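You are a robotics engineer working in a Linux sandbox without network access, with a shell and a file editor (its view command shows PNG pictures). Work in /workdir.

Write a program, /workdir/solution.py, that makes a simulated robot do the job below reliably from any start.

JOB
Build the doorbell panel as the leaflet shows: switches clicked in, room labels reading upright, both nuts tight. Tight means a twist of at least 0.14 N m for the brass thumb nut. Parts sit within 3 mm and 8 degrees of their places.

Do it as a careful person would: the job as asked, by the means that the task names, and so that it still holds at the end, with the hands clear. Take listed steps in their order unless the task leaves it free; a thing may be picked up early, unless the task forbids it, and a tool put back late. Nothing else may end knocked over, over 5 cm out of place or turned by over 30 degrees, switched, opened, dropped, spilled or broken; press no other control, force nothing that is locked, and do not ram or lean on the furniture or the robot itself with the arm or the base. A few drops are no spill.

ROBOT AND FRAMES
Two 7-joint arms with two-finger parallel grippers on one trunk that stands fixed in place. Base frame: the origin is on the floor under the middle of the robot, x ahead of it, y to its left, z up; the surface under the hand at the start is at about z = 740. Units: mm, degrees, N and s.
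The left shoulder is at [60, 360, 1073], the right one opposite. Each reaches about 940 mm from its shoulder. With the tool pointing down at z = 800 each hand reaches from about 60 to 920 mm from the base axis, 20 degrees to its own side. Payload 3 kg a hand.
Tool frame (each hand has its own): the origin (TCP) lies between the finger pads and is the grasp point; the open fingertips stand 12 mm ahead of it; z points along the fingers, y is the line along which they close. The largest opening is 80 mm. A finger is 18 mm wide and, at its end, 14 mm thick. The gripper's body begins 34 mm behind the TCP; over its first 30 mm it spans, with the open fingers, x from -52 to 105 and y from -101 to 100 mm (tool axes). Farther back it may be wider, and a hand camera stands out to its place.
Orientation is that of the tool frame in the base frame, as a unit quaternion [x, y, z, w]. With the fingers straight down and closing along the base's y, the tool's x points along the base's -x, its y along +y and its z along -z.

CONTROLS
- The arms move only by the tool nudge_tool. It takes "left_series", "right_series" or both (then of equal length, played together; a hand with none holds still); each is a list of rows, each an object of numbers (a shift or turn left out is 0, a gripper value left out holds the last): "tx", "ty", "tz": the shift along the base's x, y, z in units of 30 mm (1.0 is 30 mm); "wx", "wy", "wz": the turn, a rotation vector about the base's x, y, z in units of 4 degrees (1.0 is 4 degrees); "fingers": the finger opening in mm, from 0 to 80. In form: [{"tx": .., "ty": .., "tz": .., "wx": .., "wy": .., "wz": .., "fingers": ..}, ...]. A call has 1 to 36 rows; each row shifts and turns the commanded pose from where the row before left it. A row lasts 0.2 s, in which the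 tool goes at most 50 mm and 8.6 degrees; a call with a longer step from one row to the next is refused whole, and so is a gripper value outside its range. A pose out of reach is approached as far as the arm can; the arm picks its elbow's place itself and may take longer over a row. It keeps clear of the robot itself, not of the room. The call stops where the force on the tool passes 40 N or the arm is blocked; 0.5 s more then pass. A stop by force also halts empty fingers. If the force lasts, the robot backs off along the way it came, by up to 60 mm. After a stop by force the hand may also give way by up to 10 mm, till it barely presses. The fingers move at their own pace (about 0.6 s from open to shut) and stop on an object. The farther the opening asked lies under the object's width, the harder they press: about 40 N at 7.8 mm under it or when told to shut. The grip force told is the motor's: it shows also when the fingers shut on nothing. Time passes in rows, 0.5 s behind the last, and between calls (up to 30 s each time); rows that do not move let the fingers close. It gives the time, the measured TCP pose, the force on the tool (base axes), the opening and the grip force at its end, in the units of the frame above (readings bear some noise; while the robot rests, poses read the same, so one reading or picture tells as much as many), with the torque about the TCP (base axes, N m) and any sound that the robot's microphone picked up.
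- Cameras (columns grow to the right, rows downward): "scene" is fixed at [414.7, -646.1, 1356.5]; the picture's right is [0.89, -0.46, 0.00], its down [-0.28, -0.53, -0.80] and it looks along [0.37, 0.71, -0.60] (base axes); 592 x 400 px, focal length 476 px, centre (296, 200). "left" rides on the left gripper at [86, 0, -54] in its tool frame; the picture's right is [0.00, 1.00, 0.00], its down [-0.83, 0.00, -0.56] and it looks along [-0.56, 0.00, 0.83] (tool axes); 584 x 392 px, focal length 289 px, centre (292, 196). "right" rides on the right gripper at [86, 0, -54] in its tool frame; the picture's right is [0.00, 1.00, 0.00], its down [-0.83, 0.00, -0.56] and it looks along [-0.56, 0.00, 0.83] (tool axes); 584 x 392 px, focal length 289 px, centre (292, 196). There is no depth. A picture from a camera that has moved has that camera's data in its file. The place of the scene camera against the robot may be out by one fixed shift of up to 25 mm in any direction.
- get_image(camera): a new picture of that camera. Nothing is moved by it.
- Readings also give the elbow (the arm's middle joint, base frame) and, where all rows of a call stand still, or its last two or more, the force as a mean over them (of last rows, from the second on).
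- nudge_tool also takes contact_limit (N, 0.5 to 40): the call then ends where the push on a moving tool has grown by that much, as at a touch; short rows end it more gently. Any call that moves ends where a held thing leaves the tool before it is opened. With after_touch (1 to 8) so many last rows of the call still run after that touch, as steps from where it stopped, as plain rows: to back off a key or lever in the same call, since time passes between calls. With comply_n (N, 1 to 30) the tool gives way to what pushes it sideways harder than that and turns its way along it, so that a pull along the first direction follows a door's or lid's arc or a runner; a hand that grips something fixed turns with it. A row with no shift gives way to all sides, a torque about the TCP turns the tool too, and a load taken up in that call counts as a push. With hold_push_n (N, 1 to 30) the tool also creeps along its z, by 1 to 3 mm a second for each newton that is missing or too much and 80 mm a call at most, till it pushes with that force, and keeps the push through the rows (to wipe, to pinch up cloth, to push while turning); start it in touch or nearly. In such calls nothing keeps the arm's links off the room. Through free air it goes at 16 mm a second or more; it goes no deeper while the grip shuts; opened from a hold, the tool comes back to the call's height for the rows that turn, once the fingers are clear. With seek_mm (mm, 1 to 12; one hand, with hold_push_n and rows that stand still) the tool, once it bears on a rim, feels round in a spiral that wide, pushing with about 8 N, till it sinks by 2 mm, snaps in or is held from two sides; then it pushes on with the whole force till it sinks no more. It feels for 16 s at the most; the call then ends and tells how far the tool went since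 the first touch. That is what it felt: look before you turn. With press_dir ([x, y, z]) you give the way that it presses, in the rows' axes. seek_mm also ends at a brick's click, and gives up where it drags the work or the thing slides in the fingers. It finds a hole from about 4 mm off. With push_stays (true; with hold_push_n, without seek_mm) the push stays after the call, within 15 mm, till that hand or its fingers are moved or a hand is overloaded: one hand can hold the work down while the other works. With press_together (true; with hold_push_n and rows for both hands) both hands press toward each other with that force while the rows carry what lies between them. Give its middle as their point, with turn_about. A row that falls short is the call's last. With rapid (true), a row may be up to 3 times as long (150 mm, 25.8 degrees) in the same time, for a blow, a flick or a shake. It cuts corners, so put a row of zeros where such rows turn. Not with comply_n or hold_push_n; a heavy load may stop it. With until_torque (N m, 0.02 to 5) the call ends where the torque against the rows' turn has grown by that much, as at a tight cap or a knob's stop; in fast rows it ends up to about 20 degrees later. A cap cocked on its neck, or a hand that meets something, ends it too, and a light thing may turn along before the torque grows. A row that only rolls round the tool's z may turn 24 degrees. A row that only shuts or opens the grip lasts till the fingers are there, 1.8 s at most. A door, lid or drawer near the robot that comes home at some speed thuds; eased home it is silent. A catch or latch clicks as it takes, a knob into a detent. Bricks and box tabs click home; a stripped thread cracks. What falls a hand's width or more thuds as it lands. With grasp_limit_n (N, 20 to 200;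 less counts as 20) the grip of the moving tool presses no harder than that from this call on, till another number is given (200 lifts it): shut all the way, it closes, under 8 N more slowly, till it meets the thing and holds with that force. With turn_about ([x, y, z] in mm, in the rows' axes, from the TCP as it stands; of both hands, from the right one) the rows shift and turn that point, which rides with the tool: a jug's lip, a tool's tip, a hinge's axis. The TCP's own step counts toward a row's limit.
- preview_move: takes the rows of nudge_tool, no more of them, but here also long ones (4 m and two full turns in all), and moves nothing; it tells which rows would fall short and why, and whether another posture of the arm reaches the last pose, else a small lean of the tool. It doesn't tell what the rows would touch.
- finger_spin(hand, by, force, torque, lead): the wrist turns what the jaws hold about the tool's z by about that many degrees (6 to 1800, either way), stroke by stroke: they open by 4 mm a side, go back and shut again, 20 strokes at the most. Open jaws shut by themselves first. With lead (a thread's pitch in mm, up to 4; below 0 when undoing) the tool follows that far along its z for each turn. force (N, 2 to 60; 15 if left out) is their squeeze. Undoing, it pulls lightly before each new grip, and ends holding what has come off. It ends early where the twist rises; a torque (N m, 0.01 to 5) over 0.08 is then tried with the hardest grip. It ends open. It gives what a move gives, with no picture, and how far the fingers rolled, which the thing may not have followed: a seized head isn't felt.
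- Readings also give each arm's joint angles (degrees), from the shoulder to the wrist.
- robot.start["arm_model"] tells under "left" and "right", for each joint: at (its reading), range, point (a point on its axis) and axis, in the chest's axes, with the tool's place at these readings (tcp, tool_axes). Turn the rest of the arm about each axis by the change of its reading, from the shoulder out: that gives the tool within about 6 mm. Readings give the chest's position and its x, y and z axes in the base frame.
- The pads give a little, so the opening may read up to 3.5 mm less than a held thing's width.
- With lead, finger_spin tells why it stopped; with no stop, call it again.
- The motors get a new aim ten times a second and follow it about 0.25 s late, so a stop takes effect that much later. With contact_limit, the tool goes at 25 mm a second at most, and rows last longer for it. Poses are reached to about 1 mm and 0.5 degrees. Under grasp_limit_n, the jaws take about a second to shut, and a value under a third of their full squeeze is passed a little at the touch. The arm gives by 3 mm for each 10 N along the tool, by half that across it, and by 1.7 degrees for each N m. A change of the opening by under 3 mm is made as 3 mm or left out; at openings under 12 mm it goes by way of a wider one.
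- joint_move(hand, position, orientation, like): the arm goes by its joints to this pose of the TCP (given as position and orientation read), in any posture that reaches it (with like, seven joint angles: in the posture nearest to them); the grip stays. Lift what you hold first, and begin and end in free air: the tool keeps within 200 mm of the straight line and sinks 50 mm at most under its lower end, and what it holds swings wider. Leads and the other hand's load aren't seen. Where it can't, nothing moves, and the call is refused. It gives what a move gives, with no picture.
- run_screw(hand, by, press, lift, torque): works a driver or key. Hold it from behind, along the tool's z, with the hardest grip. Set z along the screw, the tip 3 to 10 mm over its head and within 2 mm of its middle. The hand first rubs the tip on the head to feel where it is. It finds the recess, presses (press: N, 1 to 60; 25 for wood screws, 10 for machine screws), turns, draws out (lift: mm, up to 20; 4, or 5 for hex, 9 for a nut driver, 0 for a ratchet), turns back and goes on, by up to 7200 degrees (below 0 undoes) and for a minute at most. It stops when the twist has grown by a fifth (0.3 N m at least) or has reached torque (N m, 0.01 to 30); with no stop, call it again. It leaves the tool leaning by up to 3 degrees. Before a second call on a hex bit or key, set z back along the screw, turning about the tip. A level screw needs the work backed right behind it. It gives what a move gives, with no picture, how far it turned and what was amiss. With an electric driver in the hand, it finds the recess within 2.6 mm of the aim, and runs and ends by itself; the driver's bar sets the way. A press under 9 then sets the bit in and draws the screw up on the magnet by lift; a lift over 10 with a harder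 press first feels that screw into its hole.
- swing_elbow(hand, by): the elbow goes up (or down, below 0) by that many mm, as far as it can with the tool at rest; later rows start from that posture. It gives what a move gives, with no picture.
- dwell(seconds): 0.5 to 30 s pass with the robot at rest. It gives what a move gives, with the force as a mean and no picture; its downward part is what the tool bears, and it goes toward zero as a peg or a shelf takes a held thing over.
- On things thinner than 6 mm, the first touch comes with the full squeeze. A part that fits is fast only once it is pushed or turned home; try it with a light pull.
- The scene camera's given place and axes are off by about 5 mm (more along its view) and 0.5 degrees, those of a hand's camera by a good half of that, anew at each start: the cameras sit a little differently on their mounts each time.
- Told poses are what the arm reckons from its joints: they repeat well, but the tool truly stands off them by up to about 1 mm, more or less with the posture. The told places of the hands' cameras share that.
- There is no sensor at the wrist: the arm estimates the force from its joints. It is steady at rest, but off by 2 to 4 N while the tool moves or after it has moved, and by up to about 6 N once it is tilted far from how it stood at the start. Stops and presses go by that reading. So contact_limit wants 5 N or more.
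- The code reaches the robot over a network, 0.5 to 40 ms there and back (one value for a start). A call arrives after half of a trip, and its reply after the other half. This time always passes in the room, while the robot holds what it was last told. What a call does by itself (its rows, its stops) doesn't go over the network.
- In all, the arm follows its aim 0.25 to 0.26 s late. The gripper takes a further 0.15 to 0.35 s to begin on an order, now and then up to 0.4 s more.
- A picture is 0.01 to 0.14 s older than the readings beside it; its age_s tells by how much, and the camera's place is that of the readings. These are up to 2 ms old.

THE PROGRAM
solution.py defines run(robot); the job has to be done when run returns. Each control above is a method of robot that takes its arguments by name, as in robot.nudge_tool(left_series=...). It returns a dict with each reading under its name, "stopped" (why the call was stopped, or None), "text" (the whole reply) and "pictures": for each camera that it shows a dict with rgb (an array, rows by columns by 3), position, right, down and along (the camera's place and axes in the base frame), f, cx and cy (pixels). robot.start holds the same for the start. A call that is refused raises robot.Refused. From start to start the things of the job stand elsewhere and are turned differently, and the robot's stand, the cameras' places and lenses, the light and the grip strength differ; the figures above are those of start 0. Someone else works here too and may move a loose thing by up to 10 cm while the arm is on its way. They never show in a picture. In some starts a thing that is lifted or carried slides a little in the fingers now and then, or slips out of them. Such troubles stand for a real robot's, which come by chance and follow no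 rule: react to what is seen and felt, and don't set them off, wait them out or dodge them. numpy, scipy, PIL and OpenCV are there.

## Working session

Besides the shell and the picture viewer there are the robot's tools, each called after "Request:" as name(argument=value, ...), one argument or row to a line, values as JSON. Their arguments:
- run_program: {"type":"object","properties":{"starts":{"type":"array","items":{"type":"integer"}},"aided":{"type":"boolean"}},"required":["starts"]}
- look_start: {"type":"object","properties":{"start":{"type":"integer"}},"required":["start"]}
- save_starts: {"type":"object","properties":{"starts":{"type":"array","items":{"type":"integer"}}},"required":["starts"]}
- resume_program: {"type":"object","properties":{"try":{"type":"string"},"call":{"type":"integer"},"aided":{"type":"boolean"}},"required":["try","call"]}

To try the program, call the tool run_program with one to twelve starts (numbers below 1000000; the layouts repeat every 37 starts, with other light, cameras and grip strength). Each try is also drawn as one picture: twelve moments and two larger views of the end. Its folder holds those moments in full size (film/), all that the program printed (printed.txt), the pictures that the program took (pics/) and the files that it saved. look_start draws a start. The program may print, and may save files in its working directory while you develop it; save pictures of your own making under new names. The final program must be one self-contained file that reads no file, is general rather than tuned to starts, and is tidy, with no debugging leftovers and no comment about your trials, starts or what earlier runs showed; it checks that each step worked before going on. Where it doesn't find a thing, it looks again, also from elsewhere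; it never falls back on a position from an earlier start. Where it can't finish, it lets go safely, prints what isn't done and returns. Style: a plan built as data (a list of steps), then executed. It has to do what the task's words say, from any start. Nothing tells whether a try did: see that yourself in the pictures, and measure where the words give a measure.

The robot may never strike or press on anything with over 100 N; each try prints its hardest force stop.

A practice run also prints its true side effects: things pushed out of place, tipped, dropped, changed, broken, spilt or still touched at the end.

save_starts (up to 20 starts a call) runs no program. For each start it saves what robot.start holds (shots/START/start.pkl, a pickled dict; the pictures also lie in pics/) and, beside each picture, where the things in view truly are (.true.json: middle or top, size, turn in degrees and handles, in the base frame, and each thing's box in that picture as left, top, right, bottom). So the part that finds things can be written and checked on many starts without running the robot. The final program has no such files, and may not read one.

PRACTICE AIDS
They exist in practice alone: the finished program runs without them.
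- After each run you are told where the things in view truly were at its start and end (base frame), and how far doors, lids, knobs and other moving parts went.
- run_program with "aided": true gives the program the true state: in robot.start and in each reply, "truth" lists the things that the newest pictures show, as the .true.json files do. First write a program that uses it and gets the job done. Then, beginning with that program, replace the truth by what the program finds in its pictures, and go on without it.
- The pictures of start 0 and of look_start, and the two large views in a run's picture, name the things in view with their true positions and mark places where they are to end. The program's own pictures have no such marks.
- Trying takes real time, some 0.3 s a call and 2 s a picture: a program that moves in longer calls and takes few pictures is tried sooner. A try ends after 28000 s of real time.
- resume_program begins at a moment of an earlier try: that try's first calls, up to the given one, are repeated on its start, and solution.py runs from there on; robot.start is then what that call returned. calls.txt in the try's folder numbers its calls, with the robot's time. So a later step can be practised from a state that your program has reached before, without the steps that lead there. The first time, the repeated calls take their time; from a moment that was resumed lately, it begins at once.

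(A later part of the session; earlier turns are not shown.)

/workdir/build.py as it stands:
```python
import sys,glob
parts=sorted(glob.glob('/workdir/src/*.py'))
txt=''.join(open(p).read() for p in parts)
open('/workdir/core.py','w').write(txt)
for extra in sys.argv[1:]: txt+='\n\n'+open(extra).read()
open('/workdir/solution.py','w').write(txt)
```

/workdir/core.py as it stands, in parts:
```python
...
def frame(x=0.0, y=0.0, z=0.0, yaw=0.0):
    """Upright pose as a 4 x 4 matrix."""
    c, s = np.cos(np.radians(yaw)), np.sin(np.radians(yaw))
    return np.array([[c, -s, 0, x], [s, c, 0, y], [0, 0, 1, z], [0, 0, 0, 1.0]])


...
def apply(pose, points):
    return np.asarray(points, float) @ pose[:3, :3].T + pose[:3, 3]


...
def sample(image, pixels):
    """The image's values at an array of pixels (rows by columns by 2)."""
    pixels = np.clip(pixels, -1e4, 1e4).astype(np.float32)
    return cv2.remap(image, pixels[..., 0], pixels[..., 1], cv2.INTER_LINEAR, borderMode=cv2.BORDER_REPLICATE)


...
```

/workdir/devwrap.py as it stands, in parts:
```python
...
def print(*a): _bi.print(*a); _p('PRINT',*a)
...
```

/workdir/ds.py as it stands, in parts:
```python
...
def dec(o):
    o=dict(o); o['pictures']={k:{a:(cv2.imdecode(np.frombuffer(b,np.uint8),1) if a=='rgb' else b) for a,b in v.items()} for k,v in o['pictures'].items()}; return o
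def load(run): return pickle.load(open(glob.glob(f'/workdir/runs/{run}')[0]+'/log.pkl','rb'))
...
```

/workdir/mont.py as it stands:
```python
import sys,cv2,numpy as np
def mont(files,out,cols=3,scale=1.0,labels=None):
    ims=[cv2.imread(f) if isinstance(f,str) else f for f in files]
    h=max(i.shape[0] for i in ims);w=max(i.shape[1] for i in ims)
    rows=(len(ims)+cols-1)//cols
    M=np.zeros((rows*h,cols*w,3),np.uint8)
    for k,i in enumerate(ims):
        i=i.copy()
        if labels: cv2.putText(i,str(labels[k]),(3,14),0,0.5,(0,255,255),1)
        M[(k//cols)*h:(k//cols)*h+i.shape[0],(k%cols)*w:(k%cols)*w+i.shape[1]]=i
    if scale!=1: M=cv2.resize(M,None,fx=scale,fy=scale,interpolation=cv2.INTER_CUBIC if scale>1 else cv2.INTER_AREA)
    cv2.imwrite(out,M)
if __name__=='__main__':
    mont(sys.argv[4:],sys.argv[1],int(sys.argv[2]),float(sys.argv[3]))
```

```bash
cd /workdir; for d in runs/028_*; do echo "== $d"; grep -E "^LIES|^RESULT|Error" $d/trace.txt | sed -E 's/\.[0-9]+//g; s/RESULT/ R/' | cut -c1-130; done
```

```text
== runs/028_start1
LIES switch [717, 188, 753] 141
 R 0 switch true [717, 188, 753] 141 seen switch141(717 185 743 75 0)
 R 1 switch true [709, 213, 753] 141 seen switch141(708 210 743 74 0)
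 R 2 switch true [709, 212, 755] 90 seen switch90(710 210 743 179 0)
 R 3 switch true [710, 212, 754] 0 seen switch(711 210 744 89 0)
LIES button [708, 338, 749] 180
 R 0 button true [708, 338, 749] 180 seen button180(709 337 740 -0 0)
 R 1 button true [714, 346, 750] 97 seen button97(715 342 739 96 0)
 R 2 button true [699, 363, 749] 0 seen button(701 362 740 0 0)
LIES nut [766, 207, 755] 90
 R 0 nut true [766, 207, 755] 90 seen nut90(767 206 744 -120 0)
 R 1 nut true [767, 212, 752] 0 seen nut(768 211 743 0 0)
LIES red label [711, -205, 752] 90
 R 0 red label true [711, -205, 752] 90 seen red label90(711 -205 744 87 0)
 R 1 red label true [730, -395, 752] 0 seen red label(730 -395 739 90 0)
LIES switch [700, -239, 755] 90
 R 0 switch true [700, -239, 755] 90 seen switch90(701 -238 744 97 0)
 R 1 switch true [719, -219, 755] 90 seen switch90(720 -219 744 98 0)
 R 2 switch true [600, -120, 750] 0 seen switch(601 -120 740 -0 0)
LIES nut [662, 245, 755] 90
 R 0 nut true [662, 245, 755] 90 seen nut90(663 244 744 118 0)
 R 1 nut true [660, 221, 755] 90 seen nut90(660 219 744 176 0)
 R 2 nut true [619, 311, 748] 0 seen nut(621 309 740 0 0)
== runs/028_start15
LIES switch [673, -407, 749] 141
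 R 0 switch true [673, -407, 749] 141 seen switch141(673 -407 739 -161 0)
 R 1 switch true [630, -421, 749] 141 seen switch141(630 -421 739 -160 0)
 R 2 switch true [620, -419, 751] 90 seen switch90(619 -419 739 178 0)
 R 3 switch true [619, -419, 750] 0 seen switch(618 -420 739 134 0)
LIES button [680, -443, 750] 97
 R 0 button true [680, -443, 750] 97 seen button97(678 -444 739 119 0)
 R 1 button true [701, 71, 754] 97 seen button97(699 71 744 119 0)
 R 2 button true [667, 267, 749] 0 seen button(667 266 740 0 0)
LIES nut [767, 66, 752] 0
 R 0 nut true [767, 66, 752] 0 seen nut(766 65 743 0 0)
LIES blue label [724, 134, 752] 90
 R 0 blue label true [724, 134, 752] 90 seen blue label90(723 132 743 156 0)
 R 1 blue label true [610, 270, 752] 0 seen blue label(609 269 739 44 0)
LIES switch [660, 156, 754] 0
 R 0 switch true [660, 156, 754] 0 seen switch(659 155 743 161 0)
LIES button [713, 173, 754] 97
 R 0 button true [713, 173, 754] 97 seen button97(712 172 744 119 0)
 R 1 button true [710, 169, 753] 0 seen button(710 168 744 0 0)
LIES nut [641, 197, 755] 90
 R 0 nut true [641, 197, 755] 90 seen nut90(641 194 744 104 0)
 R 1 nut true [659, 113, 755] 90 seen nut90(659 109 744 105 0)
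 R 2 nut true [659, 113, 755] 90 seen nut90(657 109 744 179 0)
 R 3 nut true [651, 100, 755] 90 seen nut90(650 100 744 91 0)
 R 4 nut true [654, 100, 755] 90 seen nut90(653 99 744 93 0)
LIES blue label [705, 47, 752] 90
 R 0 blue label true [705, 47, 752] 90 seen blue label90(704 46 743 60 0)
 R 1 blue label true [721, 79, 752] 90 seen blue label90(720 78 743 61 0)
 R 2 blue label true [797, 90, 756] 0 seen blue label(796 89 743 0 0)
== runs/028_start20
LIES switch [627, 360, 751] 90
 R 0 switch true [627, 360, 751] 90 seen switch90(626 359 739 49 0)
 R 1 switch true [623, 379, 750] 0 seen switch(622 379 739 45 0)
LIES button [676, 292, 754] 97
 R 0 button true [676, 292, 754] 97 seen button97(674 292 743 1 0)
 R 1 button true [672, 269, 754] 97 seen button97(670 268 743 2 0)
 R 2 button true [671, 249, 753] 0 seen button(671 248 743 0 0)
LIES nut [649, 269, 752] 180
 R 0 nut true [649, 269, 752] 180 seen nut180(649 269 744 0 0)
 R 1 nut true [651, 161, 755] 90 seen nut90(650 161 743 -134 0)
 R 2 nut true [660, 170, 755] 90 seen nut90(659 170 743 -133 0)
 R 3 nut true [671, 420, 748] 0 seen nut(670 420 739 -0 0)
LIES blue label [606, -334, 748] 90
 R 0 blue label true [606, -334, 748] 90 seen blue label90(605 -333 739 -64 0)
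 R 1 blue label true [612, -352, 752] 0 seen blue label(611 -352 739 134 0)
LIES switch [726, 247, 753] 141
 R 0 switch true [726, 247, 753] 141 seen switch141(727 249 743 -134 0)
 R 1 switch true [729, 268, 753] 141 seen switch141(729 270 743 -135 0)
 R 2 switch true [729, 270, 755] 90 seen switch90(728 269 743 -178 0)
 R 3 switch true [672, 201, 754] 0 seen switch(671 201 743 45 0)
LIES button [808, 178, 754] 97
 R 0 button true [808, 178, 754] 97 seen button97(807 178 743 -166 0)
 R 1 button true [808, 179, 753] 0 seen button(808 179 743 -0 0)
LIES nut [701, 171, 752] 0
 R 0 nut true [701, 171, 752] 0 seen nut(701 171 743 0 0)
LIES blue label [636, -337, 748] 90
 R 0 blue label true [636, -337, 748] 90 seen blue label90(635 -337 739 -52 0)
 R 1 blue label true [638, -349, 752] 0 seen blue label(638 -349 739 179 0)
== runs/028_start29
LIES switch [693, -379, 751] 90
 R 0 switch true [693, -379, 751] 90 seen switch90(692 -378 739 120 0)
 R 1 switch true [690, -380, 751] 90 seen switch90(690 -379 739 -178 0)
 R 2 switch true [680, -379, 750] 0 seen switch(679 -378 739 45 0)
LIES button [606, -354, 749] 180
 R 0 button true [606, -354, 749] 180 seen button180(605 -354 740 0 0)
 R 1 button true [635, -364, 750] 97 seen button97(633 -363 739 140 0)
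 R 2 button true [599, -359, 749] 0 seen button(599 -358 740 0 0)
LIES nut [601, 304, 748] 180
 R 0 nut true [601, 304, 748] 180 seen nut180(600 304 739 0 0)
 R 1 nut true [618, 345, 751] 90 seen nut90(617 345 739 -133 0)
 R 2 nut true [621, 352, 748] 0 seen nut(621 351 739 0 0)
LIES red label [617, -405, 748] 90
 R 0 red label true [617, -405, 748] 90 seen red label90(617 -405 739 150 0)
 R 1 red label true [621, -411, 752] 0 seen red label(621 -410 739 135 0)
LIES switch [727, 171, 755] 90
 R lost
LIES button [788, 239, 754] 97
 R 0 button true [788, 239, 754] 97 seen button97(787 238 743 55 0)
 R 1 button true [761, 222, 754] 97 seen button97(759 221 743 55 0)
 R 2 button true [761, 222, 753] 0 seen button(761 222 744 -0 0)
LIES nut [688, 147, 752] 0
 R 0 nut true [688, 147, 752] 0 seen nut(689 147 743 0 0)
LIES red label [618, -381, 748] 90
 R 0 red label true [618, -381, 748] 90 seen red label90(618 -381 739 157 0)
 R 1 red label true [623, -423, 752] 0 seen red label(622 -422 739 -45 0)
== runs/028_start6
LIES switch [608, -168, 751] 90
 R 0 switch true [608, -168, 751] 90 seen switch90(606 -175 739 1 0)
 R 1 switch true [593, -138, 751] 90 seen switch90(592 -137 739 150 0)
 R 2 switch true [599, 311, 750] 0 seen switch(598 311 739 -0 0)
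LIES button [709, 283, 750] 97
 R 0 button true [709, 283, 750] 97 seen button97(706 280 739 -164 0)
 R 1 button true [699, 309, 750] 97 seen button97(696 309 739 32 0)
 R 2 button true [649, 319, 749] 0 seen button(648 319 739 0 0)
LIES nut [678, 309, 751] 90
 R 0 nut true [678, 309, 751] 90 seen nut90(676 309 739 -82 0)
 R 1 nut true [700, 319, 751] 90 seen nut90(699 319 740 -139 0)
 R 2 nut true [691, 386, 748] 0 seen nut(690 386 739 0 0)
LIES red label [710, -199, 752] 90
 R 0 red label true [710, -199, 752] 90 seen red label90(710 -199 744 95 0)
 R 1 red label true [620, -138, 752] 0 seen red label(620 -138 739 -44 0)
LIES switch [686, 245, 754] 0
 R 0 switch true [686, 245, 754] 0 seen switch(685 244 743 150 0)
LIES nut [709, 351, 751] 90
 R 0 nut true [709, 351, 751] 90 seen nut90(707 350 740 57 0)
 R 1 nut true [711, 320, 751] 90 seen nut90(709 320 740 -2 0)
 R 2 nut true [800, 379, 748] 0 seen nut(799 379 739 0 0)
LIES red label [707, 204, 752] 90
 R 0 red label true [707, 204, 752] 90 seen red label90(706 204 743 -87 0)
 R 1 red label true [680, 180, 756] 0 seen red label(679 180 743 -0 0)
== runs/028_start8
LIES switch [608, -173, 749] 141
 R lost
LIES button [585, -298, 750] 97
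 R 0 button true [585, -298, 750] 97 seen button97(583 -297 740 -58 0)
 R 1 button true [597, -374, 750] 97 seen button97(595 -373 740 -59 0)
 R 2 button true [602, -372, 750] 97 seen button97(600 -371 740 -58 0)
 R 3 button true [607, -418, 749] 0 seen button(606 -418 740 0 0)
LIES nut [619, -352, 751] 90
 R 0 nut true [619, -352, 751] 90 seen nut90(618 -353 740 161 0)
 R 1 nut true [601, -350, 751] 90 seen nut90(600 -350 739 177 0)
 R SB Setback('the fingers did not close on the nut')
LIES yellow label [613, -85, 748] 90
 R 0 yellow label true [613, -85, 748] 90 seen yellow label90(612 -84 740 173 0)
 R 1 yellow label true [598, 249, 752] 0 seen yellow label(598 249 740 -135 0)
LIES yellow label [635, 285, 748] 90
 R 0 yellow label true [635, 285, 748] 90 seen yellow label90(635 284 739 47 0)
 R 1 yellow label true [641, 280, 752] 0 seen yellow label(641 280 739 44 0)
```

```bash
cd /workdir; ls shots | tr '\n' ' '; ls shots/5/pics 2>/dev/null; python3 - <<'EOF'
import json,glob,cv2,numpy as np
from mont import mont
ims=[];tags=[]
for d in sorted(glob.glob('shots/*'),key=lambda s:int(s.split('/')[1])):
    f=glob.glob(d+'/pics/*scene.png')[0]; t=json.load(open(f.replace('.png','.true.json')))
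    t=t if isinstance(t,list) else t.get('things',t)
    L=[x for x in t if 'leaflet' in x['name']]
    if not L: continue
    b=[v for k,v in L[0].items() if 'box' in k][0]; im=cv2.imread(f)
    c=im[max(0,int(b[1])):int(b[3]),max(0,int(b[0])):int(b[2])]
    ims.append(cv2.resize(c,(260,260),interpolation=cv2.INTER_CUBIC)); tags.append(d[6:])
print(len(ims)); mont(ims[:24],'v/a.png',6,1.0,tags)
EOF
```

```text
0 1 10 1001 11 12 13 14 15 16 17 18 19 2 20 2002 21 22 23 24 25 26 27 28 29 3 30 3003 31 32 33 34 35 36 37 38 39 4 4004 5 50005 6 600006 7 8 9 000_left.json
000_left.png
000_left.true.json
000_right.json
000_right.png
000_right.true.json
000_scene.json
000_scene.png
000_scene.true.json
0Traceback (most recent call last):
  File "<stdin>", line 12, in <module>
  File "/workdir/mont.py", line 4, in mont
    h=max(i.shape[0] for i in ims);w=max(i.shape[1] for i in ims)
ValueError: max() iterable argument is empty
```

View /workdir/v/a.png

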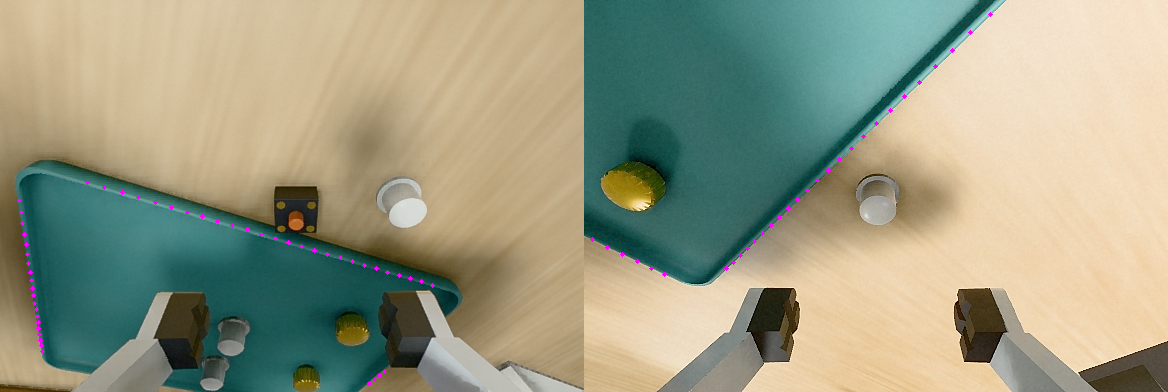

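View /workdir/runs/026_start5/film.png

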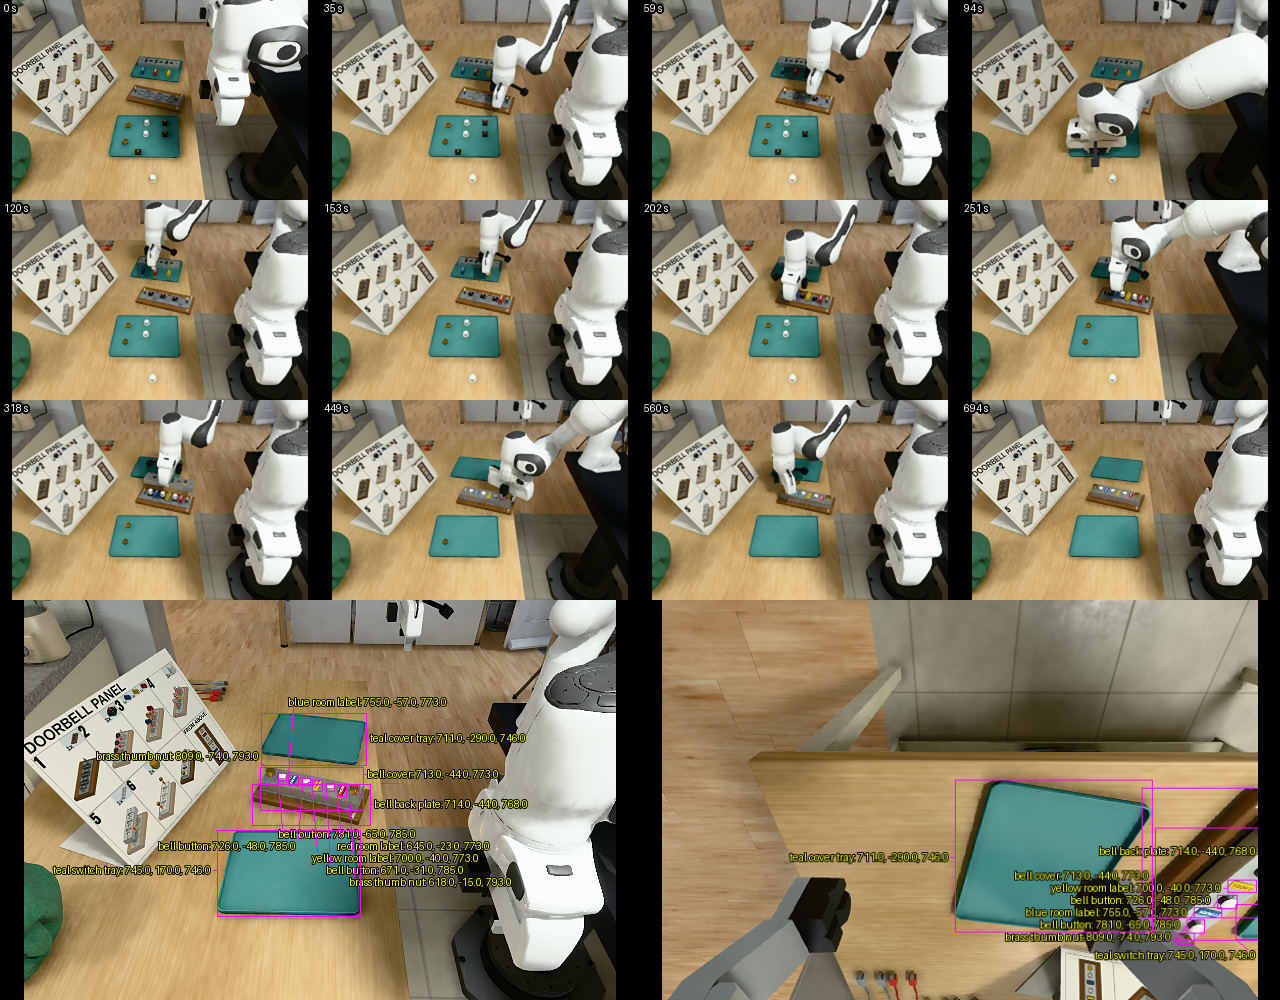

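```bash
cd /workdir; python3 - <<'EOF'
from ds import *
ims=[];tags=[]
for d in sorted(glob.glob('runs/02[26]_*')):
    run=d.split('/')[1]; log=load(run); best=None
    c=[(i,t) for i,(n,k,o) in enumerate(log) if n=='get_image' for t in (o.get('truth') or []) if 'leaflet' in t['name']]
    sc=dec(log[0][2])['pictures']['scene']
    if not c: print(run,'none'); continue
    t=c[0][1]; A=np.array([sc['right'],sc['down'],sc['along']])
    P=frame(*t['centre'],t['yaw']+90)
    u,w=np.meshgrid(np.linspace(200,-200,400),np.linspace(160,-160,320))
    pts=apply(P,np.dstack([w*np.sin(np.radians(28))-12,u,w*np.cos(np.radians(28))]))
    l=(pts-sc['position'])@A.T; px=l[...,:2]/l[...,2:]*sc['f']+(sc['cx'],sc['cy'])
    ims.append(sample(sc['rgb'],px)[:,:,::-1].copy()); tags.append(run)
print(len(ims)); mont(ims[:20],'v/a.png',5,1.0,tags)
EOF
```

```text
24
```

View /workdir/v/a.png

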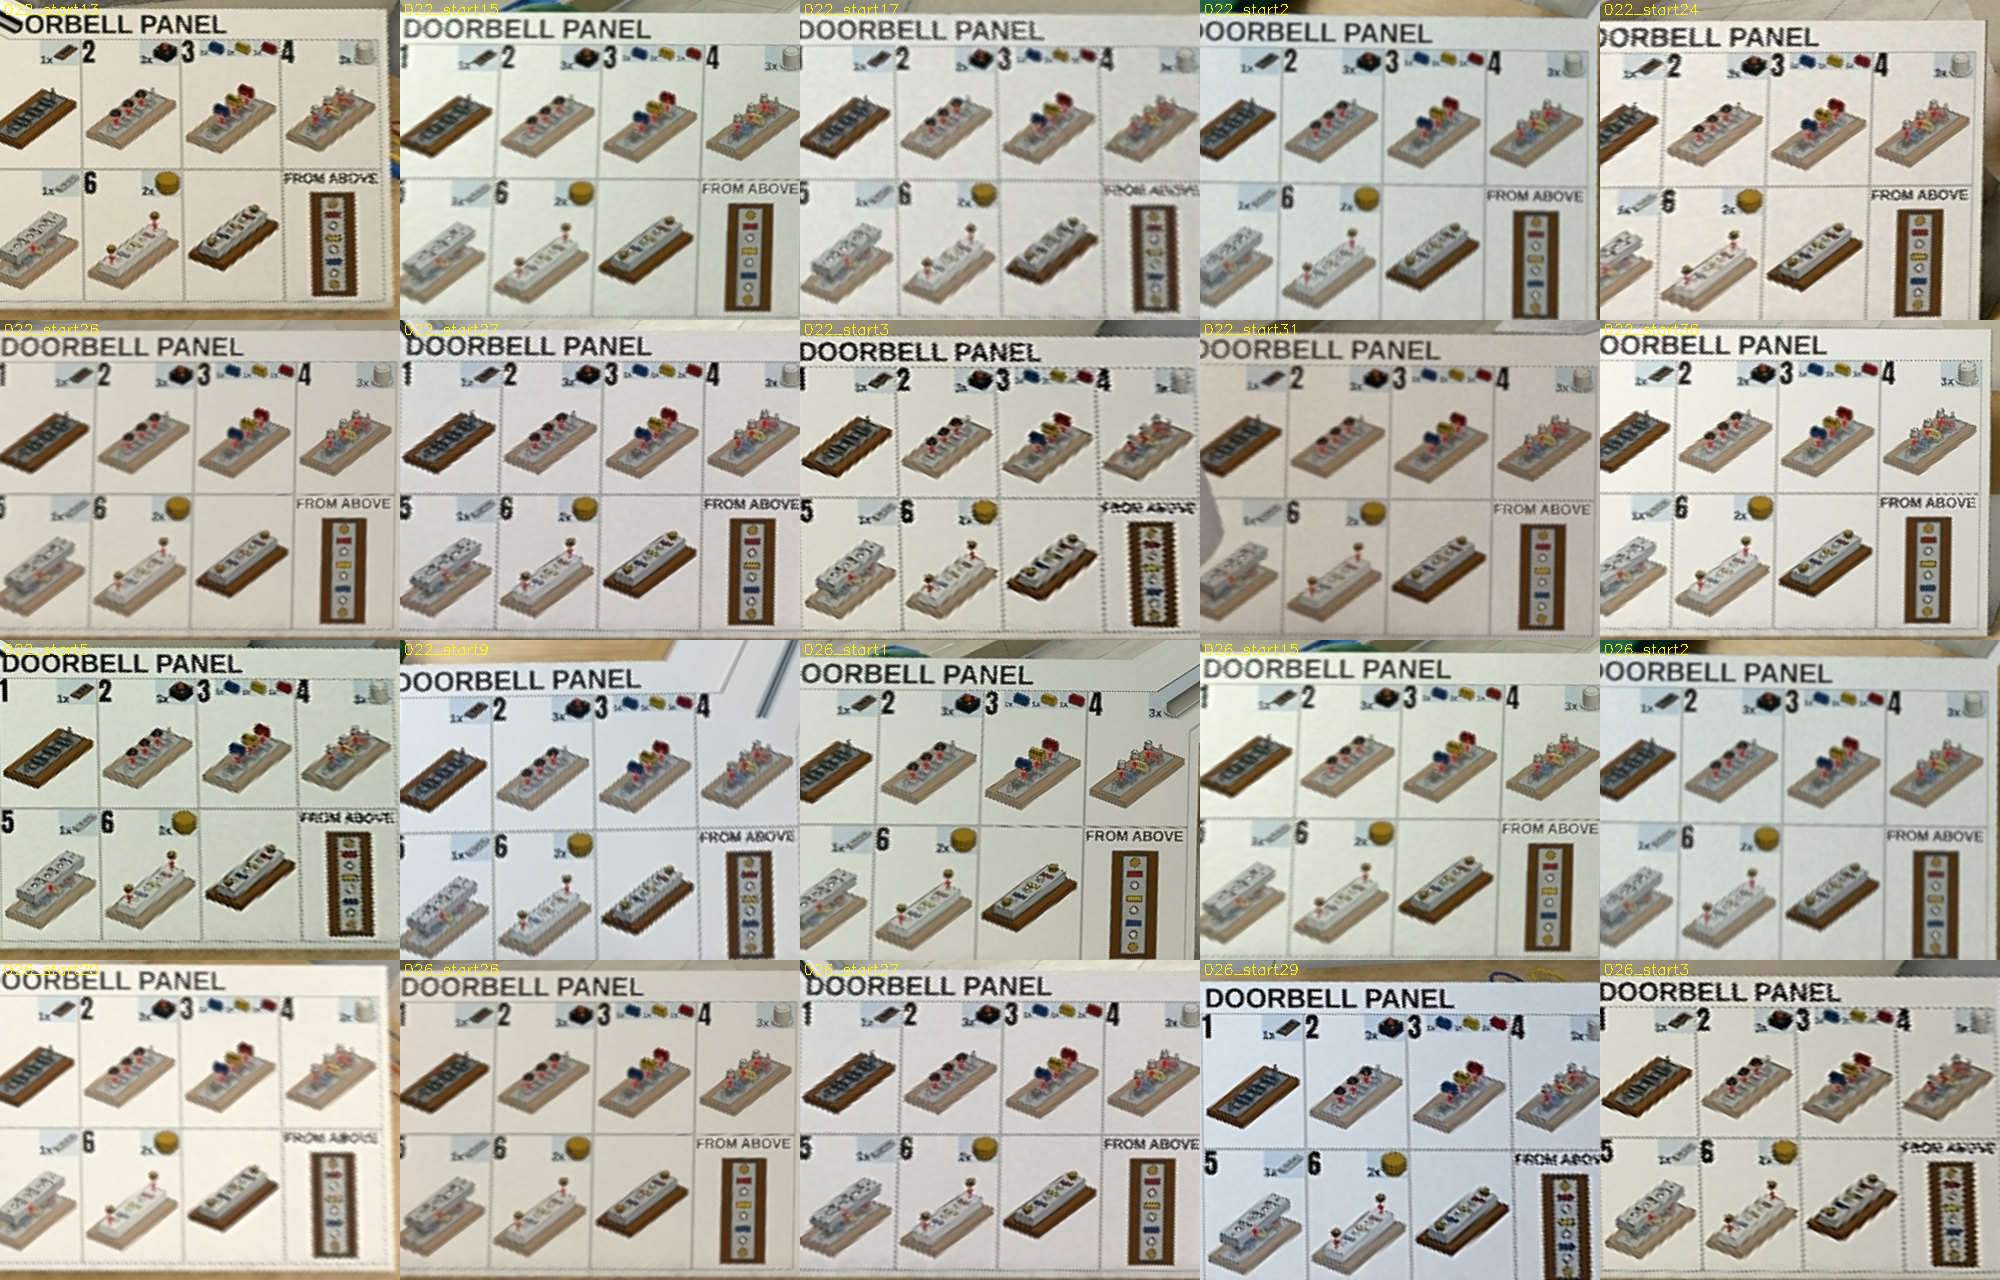

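```bash
cd /workdir; python3 build.py devwrap.py
```

```text
(no output)
```

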